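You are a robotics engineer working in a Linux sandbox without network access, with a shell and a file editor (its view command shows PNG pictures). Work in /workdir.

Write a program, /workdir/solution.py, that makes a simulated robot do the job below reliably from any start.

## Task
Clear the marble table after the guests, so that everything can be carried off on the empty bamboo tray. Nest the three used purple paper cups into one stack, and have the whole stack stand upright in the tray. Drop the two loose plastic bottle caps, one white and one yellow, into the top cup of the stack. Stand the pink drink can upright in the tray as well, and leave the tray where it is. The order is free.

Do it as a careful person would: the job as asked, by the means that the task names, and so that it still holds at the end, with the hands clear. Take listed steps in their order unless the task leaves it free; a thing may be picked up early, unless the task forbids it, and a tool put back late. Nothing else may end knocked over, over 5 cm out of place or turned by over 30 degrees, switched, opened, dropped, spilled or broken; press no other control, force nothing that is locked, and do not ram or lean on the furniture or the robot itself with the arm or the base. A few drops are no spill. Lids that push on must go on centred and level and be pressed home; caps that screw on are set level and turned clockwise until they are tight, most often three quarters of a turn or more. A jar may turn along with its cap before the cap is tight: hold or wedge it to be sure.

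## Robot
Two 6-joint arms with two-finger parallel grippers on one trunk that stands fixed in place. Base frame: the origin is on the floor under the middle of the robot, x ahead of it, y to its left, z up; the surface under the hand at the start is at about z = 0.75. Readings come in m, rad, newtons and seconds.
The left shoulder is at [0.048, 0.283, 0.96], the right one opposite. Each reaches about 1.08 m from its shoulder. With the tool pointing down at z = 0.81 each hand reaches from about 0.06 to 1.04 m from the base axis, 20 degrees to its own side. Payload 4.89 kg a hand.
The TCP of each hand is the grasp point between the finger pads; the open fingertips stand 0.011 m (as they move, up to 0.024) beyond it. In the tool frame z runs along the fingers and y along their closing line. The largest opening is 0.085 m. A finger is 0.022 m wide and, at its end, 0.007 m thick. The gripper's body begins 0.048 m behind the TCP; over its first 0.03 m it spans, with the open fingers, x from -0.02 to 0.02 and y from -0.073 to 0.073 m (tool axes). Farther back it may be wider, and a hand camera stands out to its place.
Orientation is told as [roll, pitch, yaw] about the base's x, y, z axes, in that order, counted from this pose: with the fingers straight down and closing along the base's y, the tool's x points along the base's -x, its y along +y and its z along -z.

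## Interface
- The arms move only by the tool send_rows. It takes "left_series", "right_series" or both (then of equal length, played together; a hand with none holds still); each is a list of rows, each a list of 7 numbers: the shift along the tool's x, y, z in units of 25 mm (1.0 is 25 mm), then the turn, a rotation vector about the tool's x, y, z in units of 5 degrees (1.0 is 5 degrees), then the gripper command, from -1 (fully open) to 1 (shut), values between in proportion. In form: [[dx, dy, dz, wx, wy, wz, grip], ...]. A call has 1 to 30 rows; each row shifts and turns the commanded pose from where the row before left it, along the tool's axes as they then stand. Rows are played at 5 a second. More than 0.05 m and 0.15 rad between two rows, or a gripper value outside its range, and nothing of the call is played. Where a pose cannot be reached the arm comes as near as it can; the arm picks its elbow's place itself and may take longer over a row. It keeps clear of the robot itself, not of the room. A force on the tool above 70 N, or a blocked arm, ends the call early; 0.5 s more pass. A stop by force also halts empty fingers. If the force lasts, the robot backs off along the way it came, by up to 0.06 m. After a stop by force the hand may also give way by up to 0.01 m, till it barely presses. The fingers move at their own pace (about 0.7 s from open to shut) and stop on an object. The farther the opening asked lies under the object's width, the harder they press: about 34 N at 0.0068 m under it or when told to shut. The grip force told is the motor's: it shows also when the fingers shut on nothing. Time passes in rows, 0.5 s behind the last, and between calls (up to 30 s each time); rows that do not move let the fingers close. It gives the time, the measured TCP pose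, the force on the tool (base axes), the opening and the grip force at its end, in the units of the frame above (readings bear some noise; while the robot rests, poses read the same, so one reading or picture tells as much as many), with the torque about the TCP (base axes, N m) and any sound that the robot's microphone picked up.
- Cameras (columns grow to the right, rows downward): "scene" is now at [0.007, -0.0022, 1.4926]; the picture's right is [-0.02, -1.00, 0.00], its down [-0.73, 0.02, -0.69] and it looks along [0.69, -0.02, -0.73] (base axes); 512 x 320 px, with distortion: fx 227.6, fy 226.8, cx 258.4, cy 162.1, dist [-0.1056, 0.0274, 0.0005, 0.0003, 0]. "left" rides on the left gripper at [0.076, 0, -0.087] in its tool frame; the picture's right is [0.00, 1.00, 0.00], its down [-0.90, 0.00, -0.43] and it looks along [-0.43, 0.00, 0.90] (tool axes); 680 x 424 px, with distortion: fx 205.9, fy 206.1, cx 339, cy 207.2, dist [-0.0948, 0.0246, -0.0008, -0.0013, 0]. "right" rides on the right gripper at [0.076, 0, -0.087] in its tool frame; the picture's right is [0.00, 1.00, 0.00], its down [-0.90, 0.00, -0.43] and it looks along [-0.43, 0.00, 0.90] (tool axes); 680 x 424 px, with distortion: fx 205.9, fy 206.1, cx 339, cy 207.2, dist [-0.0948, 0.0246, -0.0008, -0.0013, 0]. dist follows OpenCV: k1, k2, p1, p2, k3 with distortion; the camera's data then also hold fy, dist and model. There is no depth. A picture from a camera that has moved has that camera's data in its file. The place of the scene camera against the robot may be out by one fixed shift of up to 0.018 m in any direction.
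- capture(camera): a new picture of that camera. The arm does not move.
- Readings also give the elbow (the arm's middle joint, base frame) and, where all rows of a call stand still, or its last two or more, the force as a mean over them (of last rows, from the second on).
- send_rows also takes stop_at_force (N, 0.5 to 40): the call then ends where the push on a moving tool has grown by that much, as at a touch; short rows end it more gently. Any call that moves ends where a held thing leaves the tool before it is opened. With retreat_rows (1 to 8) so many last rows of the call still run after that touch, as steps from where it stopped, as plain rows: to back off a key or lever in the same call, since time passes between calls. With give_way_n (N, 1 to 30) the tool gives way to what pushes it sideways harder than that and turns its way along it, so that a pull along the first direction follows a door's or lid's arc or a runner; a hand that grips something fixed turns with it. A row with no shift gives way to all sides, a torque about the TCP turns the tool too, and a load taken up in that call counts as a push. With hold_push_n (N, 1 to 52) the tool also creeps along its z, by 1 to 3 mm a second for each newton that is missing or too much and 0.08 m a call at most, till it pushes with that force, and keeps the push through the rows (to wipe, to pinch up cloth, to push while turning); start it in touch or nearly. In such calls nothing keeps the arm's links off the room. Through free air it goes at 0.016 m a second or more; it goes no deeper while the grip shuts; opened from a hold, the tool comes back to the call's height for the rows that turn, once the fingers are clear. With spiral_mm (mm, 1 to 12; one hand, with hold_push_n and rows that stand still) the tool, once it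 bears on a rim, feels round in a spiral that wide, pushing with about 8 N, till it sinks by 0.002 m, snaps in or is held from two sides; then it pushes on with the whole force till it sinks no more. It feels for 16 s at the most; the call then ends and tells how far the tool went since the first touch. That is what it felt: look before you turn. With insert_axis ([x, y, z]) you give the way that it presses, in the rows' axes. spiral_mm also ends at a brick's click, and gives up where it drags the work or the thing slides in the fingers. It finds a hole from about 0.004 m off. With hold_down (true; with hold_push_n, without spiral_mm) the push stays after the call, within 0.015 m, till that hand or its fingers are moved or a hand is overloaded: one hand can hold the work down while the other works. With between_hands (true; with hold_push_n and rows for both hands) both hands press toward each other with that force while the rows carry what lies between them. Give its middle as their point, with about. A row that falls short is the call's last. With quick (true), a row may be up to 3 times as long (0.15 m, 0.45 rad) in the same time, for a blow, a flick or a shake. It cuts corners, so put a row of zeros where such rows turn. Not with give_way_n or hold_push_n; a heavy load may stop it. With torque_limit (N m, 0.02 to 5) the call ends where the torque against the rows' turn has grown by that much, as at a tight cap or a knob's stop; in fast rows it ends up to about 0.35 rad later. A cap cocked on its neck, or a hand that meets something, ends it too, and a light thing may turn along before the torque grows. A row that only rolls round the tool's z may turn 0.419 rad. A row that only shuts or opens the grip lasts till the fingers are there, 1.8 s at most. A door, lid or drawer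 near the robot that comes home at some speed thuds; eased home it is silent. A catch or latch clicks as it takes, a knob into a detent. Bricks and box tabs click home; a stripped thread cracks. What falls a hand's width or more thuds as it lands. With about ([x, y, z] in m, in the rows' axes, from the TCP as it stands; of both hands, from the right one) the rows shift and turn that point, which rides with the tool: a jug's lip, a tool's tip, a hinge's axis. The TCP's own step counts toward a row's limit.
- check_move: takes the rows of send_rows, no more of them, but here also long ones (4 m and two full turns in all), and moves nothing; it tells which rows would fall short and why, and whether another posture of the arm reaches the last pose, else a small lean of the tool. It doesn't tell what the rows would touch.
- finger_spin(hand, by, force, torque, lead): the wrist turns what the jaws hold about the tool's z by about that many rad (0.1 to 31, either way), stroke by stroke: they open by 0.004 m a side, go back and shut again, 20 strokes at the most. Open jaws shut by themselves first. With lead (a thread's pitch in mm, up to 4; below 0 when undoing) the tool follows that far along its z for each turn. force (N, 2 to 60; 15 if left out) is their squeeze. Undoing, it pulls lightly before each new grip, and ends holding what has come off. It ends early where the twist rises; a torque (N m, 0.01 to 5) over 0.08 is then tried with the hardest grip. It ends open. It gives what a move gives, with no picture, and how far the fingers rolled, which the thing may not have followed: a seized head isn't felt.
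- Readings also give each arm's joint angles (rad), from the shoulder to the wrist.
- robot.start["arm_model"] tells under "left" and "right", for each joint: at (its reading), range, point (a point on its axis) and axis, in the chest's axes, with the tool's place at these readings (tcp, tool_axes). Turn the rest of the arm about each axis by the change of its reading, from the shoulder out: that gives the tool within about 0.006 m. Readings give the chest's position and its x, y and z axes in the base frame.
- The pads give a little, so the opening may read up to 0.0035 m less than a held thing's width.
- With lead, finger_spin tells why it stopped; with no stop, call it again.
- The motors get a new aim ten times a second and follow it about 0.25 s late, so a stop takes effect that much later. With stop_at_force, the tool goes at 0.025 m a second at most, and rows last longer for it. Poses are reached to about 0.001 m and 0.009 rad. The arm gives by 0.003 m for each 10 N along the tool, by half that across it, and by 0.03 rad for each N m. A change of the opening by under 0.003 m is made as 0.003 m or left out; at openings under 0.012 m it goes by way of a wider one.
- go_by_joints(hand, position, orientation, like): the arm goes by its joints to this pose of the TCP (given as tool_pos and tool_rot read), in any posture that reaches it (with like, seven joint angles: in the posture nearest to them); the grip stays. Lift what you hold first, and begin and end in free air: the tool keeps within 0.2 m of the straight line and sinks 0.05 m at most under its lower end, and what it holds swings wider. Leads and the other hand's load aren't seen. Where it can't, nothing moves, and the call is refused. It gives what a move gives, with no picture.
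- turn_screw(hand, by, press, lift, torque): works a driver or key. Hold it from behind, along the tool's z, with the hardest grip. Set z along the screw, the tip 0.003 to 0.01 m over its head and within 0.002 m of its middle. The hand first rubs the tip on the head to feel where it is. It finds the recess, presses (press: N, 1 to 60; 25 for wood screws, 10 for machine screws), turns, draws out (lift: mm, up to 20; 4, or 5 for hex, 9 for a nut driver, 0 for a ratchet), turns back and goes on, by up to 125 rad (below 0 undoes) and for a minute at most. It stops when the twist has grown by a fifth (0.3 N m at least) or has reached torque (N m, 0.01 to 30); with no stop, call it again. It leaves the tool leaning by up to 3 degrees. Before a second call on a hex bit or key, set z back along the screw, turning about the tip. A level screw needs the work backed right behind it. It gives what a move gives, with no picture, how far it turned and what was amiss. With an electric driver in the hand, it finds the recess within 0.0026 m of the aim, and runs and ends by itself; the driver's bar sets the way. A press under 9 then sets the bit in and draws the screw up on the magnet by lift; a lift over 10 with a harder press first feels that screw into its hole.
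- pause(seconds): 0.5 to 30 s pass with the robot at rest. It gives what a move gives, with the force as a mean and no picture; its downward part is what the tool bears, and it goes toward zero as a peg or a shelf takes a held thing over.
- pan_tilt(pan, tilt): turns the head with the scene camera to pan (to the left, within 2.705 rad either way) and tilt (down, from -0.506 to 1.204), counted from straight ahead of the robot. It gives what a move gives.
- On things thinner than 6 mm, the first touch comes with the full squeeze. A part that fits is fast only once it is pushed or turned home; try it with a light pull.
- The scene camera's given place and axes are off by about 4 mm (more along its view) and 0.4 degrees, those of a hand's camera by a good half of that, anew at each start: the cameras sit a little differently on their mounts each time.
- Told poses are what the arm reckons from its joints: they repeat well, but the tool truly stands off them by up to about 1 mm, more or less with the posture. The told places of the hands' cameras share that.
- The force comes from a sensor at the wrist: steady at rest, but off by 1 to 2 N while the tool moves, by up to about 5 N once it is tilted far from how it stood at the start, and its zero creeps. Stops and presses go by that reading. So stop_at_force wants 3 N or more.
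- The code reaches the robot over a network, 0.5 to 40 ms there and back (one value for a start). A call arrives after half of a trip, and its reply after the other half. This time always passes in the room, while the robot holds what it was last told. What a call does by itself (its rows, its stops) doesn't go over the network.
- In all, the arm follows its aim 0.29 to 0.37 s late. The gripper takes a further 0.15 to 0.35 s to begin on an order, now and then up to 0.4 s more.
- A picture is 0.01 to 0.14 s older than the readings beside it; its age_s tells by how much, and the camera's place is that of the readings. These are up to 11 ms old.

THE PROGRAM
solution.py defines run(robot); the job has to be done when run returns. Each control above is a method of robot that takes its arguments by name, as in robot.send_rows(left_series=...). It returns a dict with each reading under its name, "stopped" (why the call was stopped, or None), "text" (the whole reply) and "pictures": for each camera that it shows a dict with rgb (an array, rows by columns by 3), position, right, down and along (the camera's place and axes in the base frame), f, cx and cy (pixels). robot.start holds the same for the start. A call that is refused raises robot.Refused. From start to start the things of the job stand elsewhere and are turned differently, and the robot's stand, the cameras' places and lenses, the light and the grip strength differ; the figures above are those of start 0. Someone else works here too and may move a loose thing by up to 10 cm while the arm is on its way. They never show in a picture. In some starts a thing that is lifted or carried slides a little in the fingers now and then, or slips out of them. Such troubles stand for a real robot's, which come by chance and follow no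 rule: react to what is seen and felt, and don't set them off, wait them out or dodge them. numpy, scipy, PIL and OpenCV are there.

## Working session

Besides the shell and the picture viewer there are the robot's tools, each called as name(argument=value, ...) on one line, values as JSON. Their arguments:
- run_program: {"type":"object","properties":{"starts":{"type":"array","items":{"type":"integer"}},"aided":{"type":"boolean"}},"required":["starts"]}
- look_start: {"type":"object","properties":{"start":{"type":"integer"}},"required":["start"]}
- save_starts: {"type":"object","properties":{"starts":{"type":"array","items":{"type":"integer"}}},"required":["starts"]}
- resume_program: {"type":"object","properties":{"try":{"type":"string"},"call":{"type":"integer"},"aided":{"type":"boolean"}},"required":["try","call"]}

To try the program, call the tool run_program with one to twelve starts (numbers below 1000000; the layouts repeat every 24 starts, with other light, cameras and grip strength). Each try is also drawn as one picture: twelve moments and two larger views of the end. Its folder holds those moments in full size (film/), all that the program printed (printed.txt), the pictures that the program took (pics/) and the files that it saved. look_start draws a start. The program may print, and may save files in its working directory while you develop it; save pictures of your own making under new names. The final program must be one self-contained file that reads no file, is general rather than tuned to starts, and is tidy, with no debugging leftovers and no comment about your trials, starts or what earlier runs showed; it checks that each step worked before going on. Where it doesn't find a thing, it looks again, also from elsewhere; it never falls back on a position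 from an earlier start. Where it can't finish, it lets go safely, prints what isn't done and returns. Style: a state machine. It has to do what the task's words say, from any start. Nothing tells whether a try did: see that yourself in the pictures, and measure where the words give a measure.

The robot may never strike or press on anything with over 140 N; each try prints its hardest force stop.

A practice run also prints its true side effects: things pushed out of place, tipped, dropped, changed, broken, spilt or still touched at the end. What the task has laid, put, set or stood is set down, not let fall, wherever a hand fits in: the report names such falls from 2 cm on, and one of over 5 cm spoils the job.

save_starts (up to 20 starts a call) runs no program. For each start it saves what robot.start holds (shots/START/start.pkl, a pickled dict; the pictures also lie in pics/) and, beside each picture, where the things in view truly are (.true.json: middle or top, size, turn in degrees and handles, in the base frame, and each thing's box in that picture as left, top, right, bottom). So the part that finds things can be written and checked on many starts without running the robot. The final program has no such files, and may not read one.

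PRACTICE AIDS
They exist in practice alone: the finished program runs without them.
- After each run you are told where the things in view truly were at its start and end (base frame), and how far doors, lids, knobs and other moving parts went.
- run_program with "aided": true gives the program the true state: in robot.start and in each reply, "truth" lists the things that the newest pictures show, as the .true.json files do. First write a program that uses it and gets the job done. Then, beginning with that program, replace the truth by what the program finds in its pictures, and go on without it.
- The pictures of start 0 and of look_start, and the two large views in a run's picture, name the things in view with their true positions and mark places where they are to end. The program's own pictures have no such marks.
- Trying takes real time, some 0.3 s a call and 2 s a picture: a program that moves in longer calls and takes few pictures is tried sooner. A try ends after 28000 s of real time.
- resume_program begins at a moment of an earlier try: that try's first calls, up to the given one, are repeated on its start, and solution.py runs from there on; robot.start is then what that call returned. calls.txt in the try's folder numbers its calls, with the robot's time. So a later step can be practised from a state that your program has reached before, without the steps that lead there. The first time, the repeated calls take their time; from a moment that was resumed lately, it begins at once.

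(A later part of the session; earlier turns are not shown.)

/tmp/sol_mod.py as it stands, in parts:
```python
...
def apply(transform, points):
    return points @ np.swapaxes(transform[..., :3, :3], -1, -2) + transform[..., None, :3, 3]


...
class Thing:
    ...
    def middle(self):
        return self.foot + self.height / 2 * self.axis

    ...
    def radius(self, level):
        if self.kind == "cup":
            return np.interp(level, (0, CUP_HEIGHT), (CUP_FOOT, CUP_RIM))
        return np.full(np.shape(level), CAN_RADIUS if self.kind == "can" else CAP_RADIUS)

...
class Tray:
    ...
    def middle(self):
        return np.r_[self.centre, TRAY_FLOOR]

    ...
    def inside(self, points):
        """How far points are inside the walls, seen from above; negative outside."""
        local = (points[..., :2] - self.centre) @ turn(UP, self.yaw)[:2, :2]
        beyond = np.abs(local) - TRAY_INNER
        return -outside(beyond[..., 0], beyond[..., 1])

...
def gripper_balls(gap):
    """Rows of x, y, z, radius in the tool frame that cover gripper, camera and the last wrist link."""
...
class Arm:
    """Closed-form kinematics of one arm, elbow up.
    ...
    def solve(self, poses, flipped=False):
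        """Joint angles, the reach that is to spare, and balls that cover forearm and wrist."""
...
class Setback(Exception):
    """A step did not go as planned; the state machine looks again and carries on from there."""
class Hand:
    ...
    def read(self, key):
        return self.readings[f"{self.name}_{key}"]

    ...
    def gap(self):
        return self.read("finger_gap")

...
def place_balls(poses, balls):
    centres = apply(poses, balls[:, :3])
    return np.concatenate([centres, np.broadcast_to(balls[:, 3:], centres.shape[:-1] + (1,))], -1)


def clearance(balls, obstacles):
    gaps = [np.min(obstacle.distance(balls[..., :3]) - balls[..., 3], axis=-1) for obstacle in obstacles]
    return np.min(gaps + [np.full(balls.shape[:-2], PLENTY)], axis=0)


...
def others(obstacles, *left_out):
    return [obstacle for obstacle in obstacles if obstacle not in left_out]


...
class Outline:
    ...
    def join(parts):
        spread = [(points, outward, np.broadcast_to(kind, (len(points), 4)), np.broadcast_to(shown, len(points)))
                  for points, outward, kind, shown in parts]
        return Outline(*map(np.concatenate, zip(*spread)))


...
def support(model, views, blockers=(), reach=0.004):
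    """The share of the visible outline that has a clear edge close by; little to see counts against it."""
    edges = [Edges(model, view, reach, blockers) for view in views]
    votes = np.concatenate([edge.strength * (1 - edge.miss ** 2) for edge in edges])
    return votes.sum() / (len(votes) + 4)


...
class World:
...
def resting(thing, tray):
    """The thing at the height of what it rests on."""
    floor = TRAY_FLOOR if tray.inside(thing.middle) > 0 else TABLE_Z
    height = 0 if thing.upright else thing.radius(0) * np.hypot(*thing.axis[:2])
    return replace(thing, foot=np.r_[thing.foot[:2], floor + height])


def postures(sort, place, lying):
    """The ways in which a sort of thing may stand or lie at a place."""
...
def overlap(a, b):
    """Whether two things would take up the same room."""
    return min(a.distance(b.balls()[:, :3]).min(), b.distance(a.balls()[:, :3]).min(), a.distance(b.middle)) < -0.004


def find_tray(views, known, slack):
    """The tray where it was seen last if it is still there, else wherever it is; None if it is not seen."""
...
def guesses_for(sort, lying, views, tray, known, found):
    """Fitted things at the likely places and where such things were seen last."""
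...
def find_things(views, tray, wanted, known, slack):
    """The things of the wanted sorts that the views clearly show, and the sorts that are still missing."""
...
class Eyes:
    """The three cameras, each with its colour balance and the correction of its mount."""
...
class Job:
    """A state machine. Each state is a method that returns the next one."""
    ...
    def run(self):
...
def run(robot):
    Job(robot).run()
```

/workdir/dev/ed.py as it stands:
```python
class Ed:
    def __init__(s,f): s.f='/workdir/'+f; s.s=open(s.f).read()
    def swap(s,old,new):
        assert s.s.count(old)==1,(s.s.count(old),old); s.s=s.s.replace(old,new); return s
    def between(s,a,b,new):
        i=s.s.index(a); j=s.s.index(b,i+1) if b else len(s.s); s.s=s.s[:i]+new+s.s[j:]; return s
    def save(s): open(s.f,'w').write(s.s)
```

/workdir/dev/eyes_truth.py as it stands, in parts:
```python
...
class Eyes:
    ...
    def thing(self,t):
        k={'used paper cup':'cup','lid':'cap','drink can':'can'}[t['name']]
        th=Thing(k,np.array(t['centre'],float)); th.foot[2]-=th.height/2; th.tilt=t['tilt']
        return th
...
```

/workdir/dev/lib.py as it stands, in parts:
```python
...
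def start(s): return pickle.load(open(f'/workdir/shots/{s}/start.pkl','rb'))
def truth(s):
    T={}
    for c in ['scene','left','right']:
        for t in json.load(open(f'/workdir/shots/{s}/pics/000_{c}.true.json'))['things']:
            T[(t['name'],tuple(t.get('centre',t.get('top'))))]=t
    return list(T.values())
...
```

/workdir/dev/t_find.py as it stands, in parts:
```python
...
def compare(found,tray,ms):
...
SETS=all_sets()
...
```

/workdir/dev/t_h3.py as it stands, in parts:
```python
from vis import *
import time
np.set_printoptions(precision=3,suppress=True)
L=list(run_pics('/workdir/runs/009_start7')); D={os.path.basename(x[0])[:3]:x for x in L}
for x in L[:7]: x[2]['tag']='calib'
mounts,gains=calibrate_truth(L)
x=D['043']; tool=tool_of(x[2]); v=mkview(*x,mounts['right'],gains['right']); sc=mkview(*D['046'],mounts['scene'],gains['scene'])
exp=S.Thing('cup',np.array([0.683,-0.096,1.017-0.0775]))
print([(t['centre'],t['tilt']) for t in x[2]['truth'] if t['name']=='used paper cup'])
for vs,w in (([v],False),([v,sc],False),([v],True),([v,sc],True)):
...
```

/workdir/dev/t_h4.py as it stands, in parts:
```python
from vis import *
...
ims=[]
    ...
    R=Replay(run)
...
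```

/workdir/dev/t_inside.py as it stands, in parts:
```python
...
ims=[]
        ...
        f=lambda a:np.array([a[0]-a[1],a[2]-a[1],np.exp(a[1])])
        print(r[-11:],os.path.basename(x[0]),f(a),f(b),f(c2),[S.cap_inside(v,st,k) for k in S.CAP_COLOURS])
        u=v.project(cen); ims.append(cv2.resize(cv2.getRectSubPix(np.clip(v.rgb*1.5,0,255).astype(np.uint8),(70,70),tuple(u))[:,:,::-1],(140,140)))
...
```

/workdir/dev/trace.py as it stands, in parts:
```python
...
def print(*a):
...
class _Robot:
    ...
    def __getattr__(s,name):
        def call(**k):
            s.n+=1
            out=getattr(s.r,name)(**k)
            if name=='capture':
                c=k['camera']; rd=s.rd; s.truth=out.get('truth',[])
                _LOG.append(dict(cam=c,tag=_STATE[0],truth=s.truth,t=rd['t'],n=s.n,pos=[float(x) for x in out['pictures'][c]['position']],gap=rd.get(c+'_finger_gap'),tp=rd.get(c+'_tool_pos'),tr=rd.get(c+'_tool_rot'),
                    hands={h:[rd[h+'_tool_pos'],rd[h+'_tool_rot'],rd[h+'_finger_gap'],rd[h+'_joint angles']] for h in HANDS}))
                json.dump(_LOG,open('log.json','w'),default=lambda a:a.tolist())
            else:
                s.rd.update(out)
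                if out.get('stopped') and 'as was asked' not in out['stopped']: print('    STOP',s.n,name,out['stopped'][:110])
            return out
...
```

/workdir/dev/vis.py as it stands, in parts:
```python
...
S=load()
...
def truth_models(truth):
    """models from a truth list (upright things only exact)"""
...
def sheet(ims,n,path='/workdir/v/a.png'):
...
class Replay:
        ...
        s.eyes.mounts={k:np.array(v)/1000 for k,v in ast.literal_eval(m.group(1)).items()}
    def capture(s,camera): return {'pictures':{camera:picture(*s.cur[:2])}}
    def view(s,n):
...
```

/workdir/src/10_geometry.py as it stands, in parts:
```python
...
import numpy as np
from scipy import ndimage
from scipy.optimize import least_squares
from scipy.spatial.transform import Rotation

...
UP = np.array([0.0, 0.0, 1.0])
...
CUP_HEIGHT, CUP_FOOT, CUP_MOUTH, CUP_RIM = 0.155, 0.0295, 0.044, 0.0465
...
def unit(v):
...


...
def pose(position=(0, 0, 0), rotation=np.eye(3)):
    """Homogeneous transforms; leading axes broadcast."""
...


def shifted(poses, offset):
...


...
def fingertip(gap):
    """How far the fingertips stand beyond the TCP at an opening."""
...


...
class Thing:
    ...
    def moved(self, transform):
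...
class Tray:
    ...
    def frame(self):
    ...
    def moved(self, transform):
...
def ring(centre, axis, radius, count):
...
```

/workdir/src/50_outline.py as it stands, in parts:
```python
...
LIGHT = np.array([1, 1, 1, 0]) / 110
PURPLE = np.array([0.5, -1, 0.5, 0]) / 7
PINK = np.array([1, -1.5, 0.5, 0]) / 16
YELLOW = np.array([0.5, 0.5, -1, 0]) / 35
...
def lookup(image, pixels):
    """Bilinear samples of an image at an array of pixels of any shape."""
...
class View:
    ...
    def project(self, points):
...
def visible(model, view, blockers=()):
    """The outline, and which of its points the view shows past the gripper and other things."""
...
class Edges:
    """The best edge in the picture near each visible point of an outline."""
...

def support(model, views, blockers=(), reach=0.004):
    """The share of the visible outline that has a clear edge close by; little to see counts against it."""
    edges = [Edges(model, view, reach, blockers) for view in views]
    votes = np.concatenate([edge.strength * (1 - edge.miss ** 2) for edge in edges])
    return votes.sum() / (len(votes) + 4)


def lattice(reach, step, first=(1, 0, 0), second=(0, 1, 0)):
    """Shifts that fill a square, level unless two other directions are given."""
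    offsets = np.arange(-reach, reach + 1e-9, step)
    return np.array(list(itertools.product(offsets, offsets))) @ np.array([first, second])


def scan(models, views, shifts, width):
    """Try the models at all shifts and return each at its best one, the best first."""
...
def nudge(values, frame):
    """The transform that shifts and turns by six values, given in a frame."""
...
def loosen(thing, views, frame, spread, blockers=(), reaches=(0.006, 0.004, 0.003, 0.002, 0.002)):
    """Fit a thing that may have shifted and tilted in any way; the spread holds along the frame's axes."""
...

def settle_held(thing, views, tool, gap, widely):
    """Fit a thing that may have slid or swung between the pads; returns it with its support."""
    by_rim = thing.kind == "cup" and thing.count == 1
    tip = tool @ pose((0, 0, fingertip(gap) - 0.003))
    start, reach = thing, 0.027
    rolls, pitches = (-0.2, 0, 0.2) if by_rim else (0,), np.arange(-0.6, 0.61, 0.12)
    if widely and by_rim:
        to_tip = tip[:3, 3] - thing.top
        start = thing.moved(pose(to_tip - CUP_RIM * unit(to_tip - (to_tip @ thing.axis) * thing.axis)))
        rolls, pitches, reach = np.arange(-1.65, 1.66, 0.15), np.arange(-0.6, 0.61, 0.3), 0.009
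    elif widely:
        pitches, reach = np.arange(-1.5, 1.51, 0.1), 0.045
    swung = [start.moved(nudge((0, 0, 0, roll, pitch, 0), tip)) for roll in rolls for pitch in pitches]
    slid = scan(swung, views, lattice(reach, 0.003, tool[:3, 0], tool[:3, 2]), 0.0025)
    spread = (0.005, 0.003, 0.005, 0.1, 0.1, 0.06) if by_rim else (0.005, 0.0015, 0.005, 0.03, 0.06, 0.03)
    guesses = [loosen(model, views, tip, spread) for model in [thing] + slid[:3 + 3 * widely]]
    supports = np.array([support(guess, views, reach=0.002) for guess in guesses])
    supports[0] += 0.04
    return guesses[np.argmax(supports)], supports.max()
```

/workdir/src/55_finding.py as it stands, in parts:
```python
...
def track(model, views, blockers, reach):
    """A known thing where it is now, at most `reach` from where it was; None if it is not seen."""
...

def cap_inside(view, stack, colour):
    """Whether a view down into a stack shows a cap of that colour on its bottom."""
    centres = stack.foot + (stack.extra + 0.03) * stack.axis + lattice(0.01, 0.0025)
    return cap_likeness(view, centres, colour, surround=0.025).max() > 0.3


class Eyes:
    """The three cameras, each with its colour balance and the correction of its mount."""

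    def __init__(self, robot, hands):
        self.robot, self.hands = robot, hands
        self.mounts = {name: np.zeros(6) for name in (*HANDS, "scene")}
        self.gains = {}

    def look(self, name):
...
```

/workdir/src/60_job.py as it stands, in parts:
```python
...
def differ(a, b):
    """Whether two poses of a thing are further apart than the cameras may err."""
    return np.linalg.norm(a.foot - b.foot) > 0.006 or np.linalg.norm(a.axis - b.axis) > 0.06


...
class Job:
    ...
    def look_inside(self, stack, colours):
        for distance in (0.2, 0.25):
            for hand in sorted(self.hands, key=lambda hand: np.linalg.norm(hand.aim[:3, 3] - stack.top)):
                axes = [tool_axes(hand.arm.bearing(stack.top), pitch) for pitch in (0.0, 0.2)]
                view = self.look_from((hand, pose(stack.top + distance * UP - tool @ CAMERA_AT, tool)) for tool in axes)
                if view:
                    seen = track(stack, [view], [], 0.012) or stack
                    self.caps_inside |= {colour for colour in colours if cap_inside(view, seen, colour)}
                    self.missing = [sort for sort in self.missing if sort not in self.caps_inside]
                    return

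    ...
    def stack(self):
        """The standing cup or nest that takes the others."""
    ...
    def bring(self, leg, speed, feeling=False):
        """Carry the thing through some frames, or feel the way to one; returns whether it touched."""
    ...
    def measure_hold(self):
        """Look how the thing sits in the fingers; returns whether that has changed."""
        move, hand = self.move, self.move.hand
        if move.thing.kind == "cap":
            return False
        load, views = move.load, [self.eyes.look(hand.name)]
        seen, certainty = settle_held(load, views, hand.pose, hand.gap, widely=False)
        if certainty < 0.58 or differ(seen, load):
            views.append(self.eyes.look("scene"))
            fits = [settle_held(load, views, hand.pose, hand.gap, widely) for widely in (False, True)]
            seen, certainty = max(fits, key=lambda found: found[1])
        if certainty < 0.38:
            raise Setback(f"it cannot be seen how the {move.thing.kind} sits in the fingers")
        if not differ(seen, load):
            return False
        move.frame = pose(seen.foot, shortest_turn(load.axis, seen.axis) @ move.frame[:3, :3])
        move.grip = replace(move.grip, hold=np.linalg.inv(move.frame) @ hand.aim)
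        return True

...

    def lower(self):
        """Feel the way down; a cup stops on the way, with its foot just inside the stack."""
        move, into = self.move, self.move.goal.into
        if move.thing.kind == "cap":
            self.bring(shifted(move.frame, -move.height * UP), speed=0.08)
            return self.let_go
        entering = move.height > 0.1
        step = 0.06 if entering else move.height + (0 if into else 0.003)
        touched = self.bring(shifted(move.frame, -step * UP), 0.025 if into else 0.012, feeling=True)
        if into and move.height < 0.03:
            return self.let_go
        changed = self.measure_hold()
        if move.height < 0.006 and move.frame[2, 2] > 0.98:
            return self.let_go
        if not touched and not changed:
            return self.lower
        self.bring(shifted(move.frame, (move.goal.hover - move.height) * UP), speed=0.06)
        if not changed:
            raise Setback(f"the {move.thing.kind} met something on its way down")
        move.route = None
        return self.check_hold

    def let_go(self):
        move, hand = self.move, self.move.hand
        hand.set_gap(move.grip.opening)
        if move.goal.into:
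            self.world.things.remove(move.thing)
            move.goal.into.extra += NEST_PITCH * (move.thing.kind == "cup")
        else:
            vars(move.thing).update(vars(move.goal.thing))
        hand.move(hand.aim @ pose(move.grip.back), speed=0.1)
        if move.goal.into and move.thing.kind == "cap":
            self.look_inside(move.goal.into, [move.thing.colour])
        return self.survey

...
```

```bash
cd /workdir/dev && cat > t_find2.py <<'E'
import os; os.environ['OMP_NUM_THREADS']=os.environ['OPENBLAS_NUM_THREADS']='1'
from t_find import *
cv2.setNumThreads(1)
exec(os.environ.get('PATCH',''))
def two(i):
    name,views,ms=SETS[i]
    tray=S.find_tray(views,None,0.004)
    found,missing=S.find_things(views,tray,['cup']*3+['can','white','yellow'],[],0.004)
    for f in found: f.sup=S.support(f,views,S.others(found,f))
    false={}
    for sort in ('cup','can'):
        gs=[g for lying in (False,True) for g in S.guesses_for(sort,lying,views,tray,[],found) if not any(S.overlap(g,t) for t in found)]
        false[sort]=max([S.support(g,views,found) for g in gs],default=0)
    errs=[np.linalg.norm((f.middle-min([m for m in ms if getattr(m,'kind','')=='cup'],key=lambda m:np.linalg.norm(m.middle-f.middle)).middle)[:2]) for f in found if f.kind=='cup']
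    return '%s %s %s n=%d'%(name,compare(found,tray,ms),missing,len(found)),[(f.sort,f.sup) for f in found],false,errs
if __name__=='__main__':
    sup={}; fs={}; E=[]
    with Pool(2) as p:
        for t,ss,false,errs in p.map(two,range(0,len(SETS),int(os.environ.get('STEP',1)))):
            if 'BAD' in t: print(t)
            E+=errs
            for k,v in ss: sup.setdefault(k,[]).append(v)
            for k,v in false.items(): fs.setdefault(k,[]).append(v)
    print({k:(len(v),np.sort(v)[:4].round(2).tolist()) for k,v in sup.items()}); print('false',{k:np.sort(v)[-5:].round(2).tolist() for k,v in fs.items()}, np.percentile(E,[50,90,100])*1000)
E
time (for p in "pass" "S.PURPLE=0.7*S.PURPLE+0.5*S.CHANGE" "S.PURPLE=S.PURPLE-0.5*S.LIGHT"; do echo "$p"; STEP=2 PATCH="$p" python t_find2.py; done)
```

```text
pass
{'cup': (100, [0.7, 0.76, 0.77, 0.79]), 'can': (47, [0.72, 0.75, 0.75, 0.76]), 'white': (33, [0.93, 0.94, 0.94, 0.94]), 'yellow': (36, [0.91, 0.92, 0.92, 0.92])}
false {'cup': [0.0, 0.0, 0.0, 0.0, 0.1], 'can': [0.0, 0.0, 0.0, 0.0, 0.3]} [0.3 0.9 3.1]
S.PURPLE=0.7*S.PURPLE+0.5*S.CHANGE
{'cup': (100, [0.78, 0.81, 0.82, 0.83]), 'can': (47, [0.72, 0.75, 0.75, 0.76]), 'white': (33, [0.93, 0.94, 0.94, 0.94]), 'yellow': (36, [0.91, 0.92, 0.92, 0.92])}
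false {'cup': [0.0, 0.0, 0.0, 0.0, 0.26], 'can': [0.0, 0.0, 0.0, 0.0, 0.3]} [0.4 0.9 3.3]
S.PURPLE=S.PURPLE-0.5*S.LIGHT
{'cup': (100, [0.78, 0.81, 0.81, 0.83]), 'can': (47, [0.72, 0.75, 0.75, 0.76]), 'white': (33, [0.93, 0.94, 0.94, 0.94]), 'yellow': (36, [0.91, 0.92, 0.92, 0.92])}
false {'cup': [0.0, 0.0, 0.0, 0.0, 0.22], 'can': [0.0, 0.0, 0.0, 0.0, 0.3]} [0.4 0.9 3.3]
real	1m34.916s
user	2m54.758s
sys	0m4.456s
```

```bash
cd /workdir && python - <<'E'
import sys; sys.path.insert(0,'dev')
from ed import Ed
Ed('src/10_geometry.py').swap("from scipy import ndimage\nfrom scipy.optimize import least_squares\n","").save()
e=Ed('src/50_outline.py')
e.swap("PURPLE = np.array([0.5, -1, 0.5, 0]) / 7\n","PURPLE = np.array([0.5, -1, 0.5, 0]) / 7 - LIGHT / 2\n")
e.between("def support(model","def lattice(",'''def votes(model, views, blockers=(), reach=0.004):
    """For each visible point of the outline, how clear an edge it has close by, from 0 to 1."""
    edges = [Edges(model, view, reach, blockers) for view in views]
    return np.concatenate([edge.strength * (1 - edge.miss ** 2) for edge in edges])


def support(model, views, blockers=(), reach=0.004):
    """The mean vote of an outline; little to see counts against it."""
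    cast = votes(model, views, blockers, reach)
    return cast.sum() / (len(cast) + 4)


''')
e.between("def settle_held(","",'''def settle_held(thing, views, tool, gap, widely):
    """Fit a thing that may have slid or swung between the pads; returns it with its support.

    A wide search also tries large swings, and a cup that dangles from the fingertips by its rim.
    """
    by_rim = thing.kind == "cup" and thing.count == 1
    tip = tool @ pose((0, 0, fingertip(gap) - 0.003))

    def search(start, rolls, pitches, reach):
        swung = [start.moved(nudge((0, 0, 0, roll, pitch, 0), tip)) for roll in rolls for pitch in pitches]
        return scan(swung, views, lattice(reach, 0.003, tool[:3, 0], tool[:3, 2]), 0.0025)

    starts = [thing] + search(thing, (-0.2, 0, 0.2) if by_rim else (0,), np.arange(-0.6, 0.61, 0.12), 0.027)[:3]
    if widely and by_rim:
        to_tip = tip[:3, 3] - thing.top
        dangling = thing.moved(pose(to_tip - CUP_RIM * unit(to_tip - (to_tip @ thing.axis) * thing.axis)))
        starts += search(dangling, np.arange(-1.65, 1.66, 0.15), np.arange(-0.6, 0.61, 0.3), 0.009)[:6]
    elif widely:
        starts += search(thing, (0,), np.arange(-1.5, 1.51, 0.1), 0.045)[:6]
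    spread = (0.005, 0.003, 0.005, 0.1, 0.1, 0.06) if by_rim else (0.005, 0.0015, 0.005, 0.03, 0.06, 0.03)
    guesses = [loosen(start, views, tip, spread) for start in starts]
    evidence = [np.sum(votes(guess, views, reach=0.002) - 0.4) - min(300 * np.linalg.norm(guess.foot - thing.foot), 8)
                for guess in guesses]
    best = guesses[np.argmax(evidence)]
    return best, support(best, views, reach=0.002)
''')
e.save()
e=Ed('src/55_finding.py')
e.between("def cap_inside(","class Eyes",'''def top_cap(view, stack):
    """The colour of the cap that a view down into a stack shows as a bright disc on the dark bottom, or None."""
    centres = stack.foot + (stack.extra + 0.03) * stack.axis + lattice(0.01, 0.0025)
    pixels = view.project(centres[:, None] + np.r_[ring(0, UP, 0.009, 8), ring(0, UP, 0.025, 12)])
    logs = np.log(lookup(view.rgb, pixels) + 3)
    contrast = np.percentile(logs[:, :8, 0], 25, axis=1) - np.median(logs[:, 8:, 0], axis=1)
    _, green, blue = np.median(logs[np.argmax(contrast), :8], axis=0)
    return None if contrast.max() < 0.2 else "yellow" if blue - green < -0.45 else "white"


''')
e.save()
e=Ed('src/60_job.py')
e.swap('''    return np.linalg.norm(a.foot - b.foot) > 0.006 or np.linalg.norm(a.axis - b.axis) > 0.06
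''','''    shift, tilt = (0.01, 0.12) if a.kind == "can" else (0.005, 0.05)
    return np.linalg.norm(a.foot - b.foot) > shift or np.linalg.norm(a.axis - b.axis) > tilt
''')
e.swap('''                    seen = track(stack, [view], [], 0.012) or stack
                    self.caps_inside |= {colour for colour in colours if cap_inside(view, seen, colour)}
''','''                    self.caps_inside |= {top_cap(view, track(stack, [view], [], 0.012) or stack)} & set(colours)
''')
e.swap('''        if certainty < 0.58 or differ(seen, load):
            views.append(self.eyes.look("scene"))
            fits = [settle_held(load, views, hand.pose, hand.gap, widely) for widely in (False, True)]
            seen, certainty = max(fits, key=lambda found: found[1])
''','''        if certainty < 0.62 or differ(seen, load):
            seen, certainty = settle_held(load, views + [self.eyes.look("scene")], hand.pose, hand.gap, widely=True)
''')
e.between("    def lower(self):","    def let_go(self):",'''    def lower(self):
        """Feel the way down to the goal. What stops early is lifted and looked at again."""
        move, into = self.move, self.move.goal.into
        if move.thing.kind == "cap":
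            self.bring(shifted(move.frame, -move.height * UP), speed=0.08)
            return self.let_go
        depth, speed = (move.height, 0.025) if into else (move.height + 0.003, 0.012)
        touched = self.bring(shifted(move.frame, -depth * UP), speed, feeling=True)
        changed = not into and self.measure_hold()
        if move.height < (0.03 if into else 0.012 if touched else 0.006) and move.frame[2, 2] > 0.98:
            return self.let_go
        self.bring(shifted(move.frame, (move.goal.hover - move.height) * UP), speed=0.06)
        if not (changed or self.measure_hold()):
            raise Setback(f"the {move.thing.kind} met something on its way down")
        return self.lay_route

''')
e.save()
E
cd dev && python t_h5.py; python t_h4.py; python t_h3.py
python - <<'E'
s=open('t_inside.py').read().replace("[S.cap_inside(v,st,k) for k in S.CAP_COLOURS]","S.top_cap(v,st)")
open('t_inside.py','w').write(s)
E
python t_inside.py | awk '{print $1,$2,$NF}' | tr '\n' ';'
```

```text
('can', 1, 1) 23 | xy [4.8 6.2 6.9] z [1.5 2.  2.2] tilt [4.3 4.9 5.1] sup [60 64] | xy [5.1 7.1 8.4] z [1.4 2.1 5.4] tilt [3.9 6.1 9.3] sup [58 67]
('can', 1, 2) 18 | xy [4.8 6.4 7.1] z [1.5 2.1 2.3] tilt [4.1 5.  5.4] sup [59 67] | xy [3.8 6.5 6.7] z [1.7 2.4 2.7] tilt [3.  4.4 5.8] sup [58 69]
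('cup', 1, 1) 56 | xy [1.1 1.9 2.2] z [0.9 1.6 2.5] tilt [0.6 0.7 1. ] sup [72 84] | xy [1.2 2.1 2.6] z [1.  1.8 2.3] tilt [0.6 0.8 1.1] sup [72 84]
('cup', 1, 2) 35 | xy [1.4 2.2 2.9] z [0.9 1.5 1.8] tilt [0.6 0.9 1.3] sup [67 85] | xy [1.6 2.4 2.6] z [1.  1.5 1.8] tilt [0.6 1.  1.4] sup [66 85]
('cup', 3, 1) 17 | xy [1.5 2.4 3.2] z [0.9 1.7 1.8] tilt [0.4 0.7 1. ] sup [64 74] | xy [1.7 2.7 3.8] z [1.  1.6 1.7] tilt [0.4 0.7 0.8] sup [63 75]
('cup', 3, 2) 16 | xy [2.1 2.9 4. ] z [1.3 2.3 2.7] tilt [0.4 0.9 1.1] sup [69 79] | xy [2.1 3.5 4.4] z [1.2 2.2 2.7] tilt [0.5 1.  1.3] sup [69 79]
False [0.632 0.104 0.911] 1.4451199359034121 0.5441431071052024 [(49, np.float64(0.5)), (36, np.float64(0.55))]
True [0.632 0.104 0.911] 1.4451199359034121 0.5441431071052024 [(49, np.float64(0.5)), (36, np.float64(0.55))]
[([0.632, 0.106, 0.827], 0), ([0.633, 0.105, 0.909], 0), ([0.632, 0.106, 0.841], 0)]
False [0.517 0.154 1.036] 0.9661991785652612 0.5418272264382366 [(49, np.float64(0.44)), (48, np.float64(0.6))]
True [0.517 0.154 1.036] 0.9661991785652612 0.5418272264382366 [(49, np.float64(0.44)), (48, np.float64(0.6))]
[([-0.101, 0.435, 0.038], 84), ([0.509, 0.152, 1.041], 3), ([-0.099, 0.448, 0.039], 84)]
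[([0.724, 0.023, 0.827], 0), ([0.67, -0.33, 0.827], 0), ([0.682, -0.182, 1.0], 61)]
1 False [ 0.692 -0.088  1.042] 17.9169331148025 0.3980348512028203 0.2060692310333252
2 False [ 0.683 -0.109  0.992] 18.964302655978464 0.2739340309646135 0.40042567253112793
1 True [ 0.682 -0.18   0.998] 59.78914652576285 0.8754428602358997 0.5081524848937988
2 True [ 0.681 -0.181  0.999] 59.697452984794296 0.8505053086336851 1.0115249156951904
010_start12 203_right.png white;010_start12 251_right.png yellow;010_start13 132_right.png white;010_start13 162_left.png yellow;010_start14 147_right.png white;010_start14 177_right.png yellow;010_start15 134_right.png white;010_start15 164_left.png yellow;/010_start6 146_right.png white;/010_start6 178_right.png yellow;/010_start7 136_right.png white;/010_start7 166_right.png yellow;/010_start8 184_left.png white;/010_start8 213_left.png yellow;/010_start9 140_right.png white;/010_start9 170_left.png yellow;
```

```bash
cd /workdir && python - <<'E'
import sys; sys.path.insert(0,'dev')
from ed import Ed
e=Ed('src/50_outline.py')
e.between("def votes(model","def lattice(",'''def support(model, views, blockers=(), reach=0.004, expected=0):
    """The share of the visible outline that has a clear edge close by; little to see counts against it."""
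    edges = [Edges(model, view, reach, blockers) for view in views]
    votes = np.concatenate([edge.strength * (1 - edge.miss ** 2) for edge in edges])
    return votes.sum() / (max(len(votes), expected) + 4)


''')
e.between("    evidence = [","",'''    expected = 0.8 * sum(visible(thing, view)[1].sum() for view in views)
    supports = np.array([support(guess, views, reach=0.002, expected=expected) for guess in guesses])
    best = np.argmax(supports - [min(6 * np.linalg.norm(guess.foot - thing.foot), 0.08) for guess in guesses])
    return guesses[best], supports[best]
''')
e.save()
E
cd dev && python t_h5.py; python t_h4.py; python t_h3.py
```

```text
('can', 1, 1) 23 | xy [2.7 5.2 5.7] z [1.4 2.1 2.3] tilt [1.  4.4 4.6] sup [60 65] | xy [3.8 5.9 7.5] z [1.4 2.1 5.4] tilt [2.1 4.  5.7] sup [59 67]
('can', 1, 2) 18 | xy [2.3 4.  4.1] z [1.1 1.7 2.2] tilt [1.1 1.9 4.1] sup [59 67] | xy [3.8 6.5 6.6] z [1.8 2.4 2.7] tilt [2.9 4.1 4.5] sup [58 69]
('cup', 1, 1) 56 | xy [1.1 1.9 2.2] z [0.9 1.6 2.5] tilt [0.6 0.7 1. ] sup [72 84] | xy [1.2 2.  2.6] z [1.  1.8 2.3] tilt [0.6 0.8 1.1] sup [72 84]
('cup', 1, 2) 35 | xy [1.4 2.1 2.9] z [0.9 1.5 1.8] tilt [0.6 0.9 1.3] sup [67 85] | xy [1.5 2.3 2.6] z [1.  1.5 1.8] tilt [0.6 1.  1.4] sup [66 85]
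('cup', 3, 1) 17 | xy [1.5 2.1 2.6] z [0.9 1.7 1.8] tilt [0.4 0.7 1. ] sup [64 74] | xy [1.7 2.7 4.5] z [1.  1.6 1.7] tilt [0.4 0.6 0.8] sup [63 75]
('cup', 3, 2) 16 | xy [1.4 2.6 2.6] z [1.5 2.4 2.7] tilt [0.4 0.4 0.9] sup [69 79] | xy [1.6 3.1 4.4] z [1.3 2.6 2.7] tilt [0.4 0.9 1.3] sup [69 79]
False [0.632 0.104 0.911] 1.4451199359034121 0.5441431071052024 [(49, np.float64(0.5)), (36, np.float64(0.55))]
True [0.632 0.104 0.911] 1.4451199359034121 0.5441431071052024 [(49, np.float64(0.5)), (36, np.float64(0.55))]
[([0.632, 0.106, 0.827], 0), ([0.633, 0.105, 0.909], 0), ([0.632, 0.106, 0.841], 0)]
False [0.517 0.154 1.036] 0.9661991785652612 0.5418272264382366 [(49, np.float64(0.44)), (48, np.float64(0.6))]
True [0.517 0.154 1.036] 0.9661991785652612 0.5418272264382366 [(49, np.float64(0.44)), (48, np.float64(0.6))]
[([-0.101, 0.435, 0.038], 84), ([0.509, 0.152, 1.041], 3), ([-0.099, 0.448, 0.039], 84)]
[([0.724, 0.023, 0.827], 0), ([0.67, -0.33, 0.827], 0), ([0.682, -0.182, 1.0], 61)]
1 False [ 0.681 -0.098  1.016] 2.5598214979777056 0.22342550495830893 0.2010517120361328
2 False [ 0.683 -0.109  0.992] 18.964302655978464 0.2739340309646135 0.39562106132507324
1 True [ 0.682 -0.18   0.998] 59.78914652576285 0.8754428602358997 0.522998571395874
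2 True [ 0.681 -0.181  0.999] 59.697452984794296 0.8505053086336851 1.0050849914550781
```

```bash
cd /workdir/dev && cat > ksim.py <<'E'
import os; os.environ['OMP_NUM_THREADS']=os.environ['OPENBLAS_NUM_THREADS']='1'
from vis import *
import copy,time,collections,traceback
from multiprocessing import Pool
Rot=S.Rotation
class Fake:
    class Refused(Exception): pass
    def __init__(s,st,models):
        s.start={k:v for k,v in st.items() if k!='pictures'}; s.rd=dict(s.start)
        s.things=[m for m in models if isinstance(m,S.Thing)]; s.tray=[m for m in models if isinstance(m,S.Tray)][0]
        s.arms={h:S.Arm(h,st) for h in S.HANDS}; s.held={}; s.flip={h:False for h in S.HANDS}
        s.pose={h:S.pose(st[h+'_tool_pos'],Rot.from_euler('xyz',st[h+'_tool_rot']).as_matrix()@S.TOOL_DOWN) for h in S.HANDS}
        s.gap={h:0.085 for h in S.HANDS}; s.notes=[]; s.caps=set(); s.high=collections.defaultdict(float); s.rows=0; s.job=None; s.tight=1; s.arms_gap=1
    def reply(s):
        for h in S.HANDS:
            s.rd[h+'_tool_pos']=s.pose[h][:3,3].copy(); s.rd[h+'_tool_rot']=Rot.from_matrix(s.pose[h][:3,:3]@S.TOOL_DOWN).as_euler('xyz')
            s.rd[h+'_finger_gap']=s.gap[h]; s.rd[h+'_joint angles']=np.insert(s.arms[h].solve(s.pose[h],s.flip[h])[0],2,0)
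        return dict(s.rd,stopped=None)
    def pan_tilt(s,**k): return s.reply()
    def balls(s,h): return np.concatenate([S.place_balls(s.pose[h],S.gripper_balls(s.gap[h])),s.arms[h].solve(s.pose[h],s.flip[h])[2]])
    def go_by_joints(s,hand,position,orientation,like):
        s.pose[hand]=S.pose(position,Rot.from_euler('xyz',orientation).as_matrix()@S.TOOL_DOWN); s.flip[hand]=like[5]<0; return s.reply()
    def send_rows(s,left_series=None,right_series=None,**k):
        h='left' if left_series else 'right'
        for r in left_series or right_series:
            r=np.array(r); s.rows+=1
            assert np.linalg.norm(r[:3])*0.025<=0.05 and np.radians(np.linalg.norm(r[3:6])*5)<=0.15,r
            s.pose[h]=s.pose[h]@S.pose(r[:3]*0.025,Rot.from_rotvec(r[3:6]*5,degrees=True).as_matrix()); want=(1-r[6])/2*0.085
            j,spare,_=s.arms[h].solve(s.pose[h],s.flip[h])
            if spare<0 or (j<s.arms[h].limits[:,0]).any() or (j>s.arms[h].limits[:,1]).any(): s.notes.append('unreachable')
            a,b=s.balls('left'),s.balls('right'); s.arms_gap=min(s.arms_gap,(np.linalg.norm(a[:,None,:3]-b[None,:,:3],axis=-1)-a[:,None,3]-b[None,:,3]).min())
            m=s.job.move
            if h in s.held:
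                th,rel=s.held[h]; n=rel.moved(s.pose[h]); th.foot,th.axis=n.foot,n.axis
                if th.kind=='can' or th.count>1: s.high[th.kind]=max(s.high[th.kind],th.foot[2]-0.75)
                if want>s.gap[h]: s.release(th); del s.held[h]; s.gap[h]=want
            elif m and m.hand.name==h and m.frame is not None and want<m.grip.width-0.003:
                th=min(s.things,key=lambda t:np.linalg.norm(t.middle-m.thing.middle)); s.held[h]=th,th.moved(np.linalg.inv(s.pose[h])); s.gap[h]=m.grip.width
            else: s.gap[h]=want
            obs=[t for t in s.things if not(m and (np.linalg.norm(t.middle-m.thing.middle)<0.01 or (m.goal and np.linalg.norm((t.foot-m.goal.thing.foot)[:2])<0.01))) and t is not s.held.get(h,(0,))[0]]
            s.tight=min(s.tight,S.clearance(s.balls(h),obs+[s.tray]))
        return s.reply()
    def release(s,th):
        for o in s.things:
            if o is not th and o.kind=='cup' and o.upright and np.linalg.norm((o.foot-th.foot)[:2])<0.02:
                s.things.remove(th)
                if th.kind=='cup': o.extra+=0.0155*th.count
                else: s.caps.add(th.colour)
                return
        th.axis=S.UP.copy(); th.foot=S.resting(th,s.tray).foot
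class KJob(S.Job):
    def take_stock(s,views,slack=0):
        s.world=S.World([replace(t) for t in s.robot.things],copy.copy(s.robot.tray)); s.caps_inside=set(s.robot.caps); s.missing=[]
S.Eyes.look=lambda s,n:1
S.Eyes.calibrate=lambda *a:None
S.track=lambda m,*a:copy.copy(m)
S.settle_held=lambda t,*a,**k:(t,0.9)
S.top_cap=lambda *a:None
LAY=[(start(s),) for s in range(1)]
def layout(s): return truth_models(truth(s))
def on_table(p,tray): return 0.36<p[0]<1.1 and -0.38<p[1]<0.58
def disturb(ms,rng,mode):
    things=[m for m in ms if isinstance(m,S.Thing)]; tray=[m for m in ms if isinstance(m,S.Tray)][0]
    cups=sorted([t for t in things if t.kind=='cup'],key=lambda c:abs(c.foot[1]))
    if mode in('stack2','stack3'):
        n=int(mode[-1]); cups[0].extra=0.0155*(n-1)
        for c in cups[1:n]: ms.remove(c); things.remove(c)
    th={'cup':lambda:rng.choice(cups),'can':lambda:[t for t in things if t.kind=='can'][0],'stack2':lambda:cups[0],'stack3':lambda:cups[0],'move':lambda:rng.choice(things)}[mode]()
    for _ in range(200):
        a=rng.uniform(0,6.283); p=th.foot+rng.uniform(0.03,0.1 if mode=='move' else 0.15)*np.array([np.cos(a),np.sin(a),0])
        new=replace(th,foot=p) if mode=='move' else S.resting([m for m in S.postures(th.sort,p,True) if m.count==th.count][rng.integers(24)],tray)
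        if on_table(p,tray) and S.clearance(new.balls(),S.others(ms,th))>0.012 and tray.inside(new.middle)<0: ms[ms.index(th)]=new; return
def one(arg):
    s,mode,seed=arg; ms=layout(s); rng=np.random.default_rng([s,seed])
    if mode!='plain': disturb(ms,rng,mode)
    desc=[(m.sort,m.count,m.middle[:2].round(2).tolist(),m.axis.round(1).tolist() if not m.upright else '') if isinstance(m,S.Thing) else ('tray',m.centre.round(2).tolist(),round(np.degrees(m.yaw))) for m in ms]
    r=Fake(start(s),ms); out=[]; S.print=lambda *a:out.append(' '.join(map(str,a))); r.job=KJob(r); t0=time.process_time()
    try: r.job.run()
    except Exception: out.append(traceback.format_exc())
    return dict(arg=arg,out=out,high={k:round(v,3) for k,v in r.high.items()},notes=set(r.notes),moves=r.job.moves,cpu=time.process_time()-t0,tight=r.tight,arms=r.arms_gap,desc=desc)
if __name__=='__main__':
    args=[(s,m,k) for m in sys.argv[1].split(',') for k in range(int(sys.argv[2])) for s in (map(int,sys.argv[3].split(',')) if len(sys.argv)>3 else range(24))]
    with Pool(2) as p: R=p.map(one,args,1)
    for r in R:
        hi={k:v for k,v in r['high'].items() if v>(0.06 if r['arg'][1] in('plain','move','cup') else 0.12)}
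        if r['out']!=['Done.'] or hi or r['notes'] or r['tight']<0.002 or r['arms']<0.05: print(r['arg'],r['out'][-3:],hi,r['notes'] or '','tight %.3f arms %.2f'%(r['tight'],r['arms']), r['desc'] if r['out'][-1]!='Done.' and os.environ.get('V') else '')
    print(len(R),'done',sum(r['out'][-1]=='Done.' for r in R),'cpu %.1f'%np.mean([r['cpu'] for r in R]))
E
time python ksim.py plain 1
```

```text
(0, 'plain', 0) ['Done.'] {'can': np.float64(0.148)}  tight 0.015 arms 0.36 
(3, 'plain', 0) ['Done.'] {'cup': np.float64(0.148)}  tight 0.016 arms 0.34 
(4, 'plain', 0) ['Done.'] {'can': np.float64(0.148)}  tight 0.016 arms 0.14 
(5, 'plain', 0) ['Done.'] {'can': np.float64(0.148)}  tight 0.016 arms 0.14 
(11, 'plain', 0) ['Done.'] {'cup': np.float64(0.148)}  tight 0.016 arms 0.33 
(14, 'plain', 0) ['Done.'] {'can': np.float64(0.148)}  tight 0.016 arms 0.28 
(15, 'plain', 0) ['Done.'] {'cup': np.float64(0.148)}  tight 0.016 arms 0.29 
(17, 'plain', 0) ['Done.'] {'can': np.float64(0.148)}  tight 0.016 arms 0.26 
(21, 'plain', 0) ['Done.'] {'cup': np.float64(0.148)}  tight 0.016 arms 0.36 
24 done 24 cpu 3.5
real	0m42.443s
user	1m20.392s
sys	0m3.525s
```

```bash
cd /workdir/dev && cat > kplot.py <<'E'
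from ksim import *
def plot(arg):
    s,mode,seed=arg; ms=layout(s); rng=np.random.default_rng([s,seed])
    if mode!='plain': disturb(ms,rng,mode)
    im=np.full((400,460,3),255,np.uint8); P=lambda p:(int(260-p[1]*400),int(500-p[0]*400))
    r=Fake(start(s),ms); S.print=lambda *a:None; r.job=job=KJob(r)
    cv2.polylines(im,[np.array([P(p) for p in S.apply(r.tray.frame,np.array([(1,1,0),(1,-1,0),(-1,-1,0),(-1,1,0)])*np.r_[S.TRAY_INNER,0])])],True,(0,150,200),3)
    col={'cup':(160,0,160),'can':(120,120,255),'cap':(0,200,200)}
    for t in r.things: cv2.circle(im,P(t.foot),int(t.radius(0.1)*400),col[t.kind],1); cv2.line(im,P(t.foot),P(t.top),col[t.kind],3)
    lr=S.Job.lay_route
    def lay(self):
        n=lr(self); m=self.move
        if m.thing.kind=='can' or m.thing.count>1 or not m.thing.upright:
            fr=np.concatenate(m.route); c=col[m.thing.kind]
            cv2.circle(im,P(m.thing.foot),int(m.thing.radius(0.1)*400),c,-1); cv2.circle(im,P(fr[-1][:3,3]),int(m.thing.radius(0.1)*400),c,3)
            cv2.polylines(im,[np.array([P(f[:3,3]) for f in fr])],False,c,1)
            for f in (fr[0],fr[-1]):
                t=f@m.grip.hold; cv2.line(im,P(t[:3,3]),P(t[:3,3]-0.2*t[:3,2]),(0,0,0) if m.hand.name=='left' else (0,160,0),2)
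            cv2.putText(im,'%.2f r%.3f'%(fr[:,2,3].max()-0.75,m.goal.room),P(fr[len(fr)//2][:3,3]),0,0.45,c,1)
        return n
    KJob.lay_route=lay; job.run(); cv2.putText(im,str(arg),(5,15),0,0.5,(0,0,0)); cv2.rectangle(im,(0,0),(459,399),(0,0,0)); return im
if __name__=='__main__':
    with Pool(2) as p: sheet(p.map(plot,[a if isinstance(a,tuple) else (a,'plain',0) for a in eval(sys.argv[1])]),3)
E
python kplot.py "[0,3,4,5,11,14,15,17,21]"
```

```text
(no output)
```

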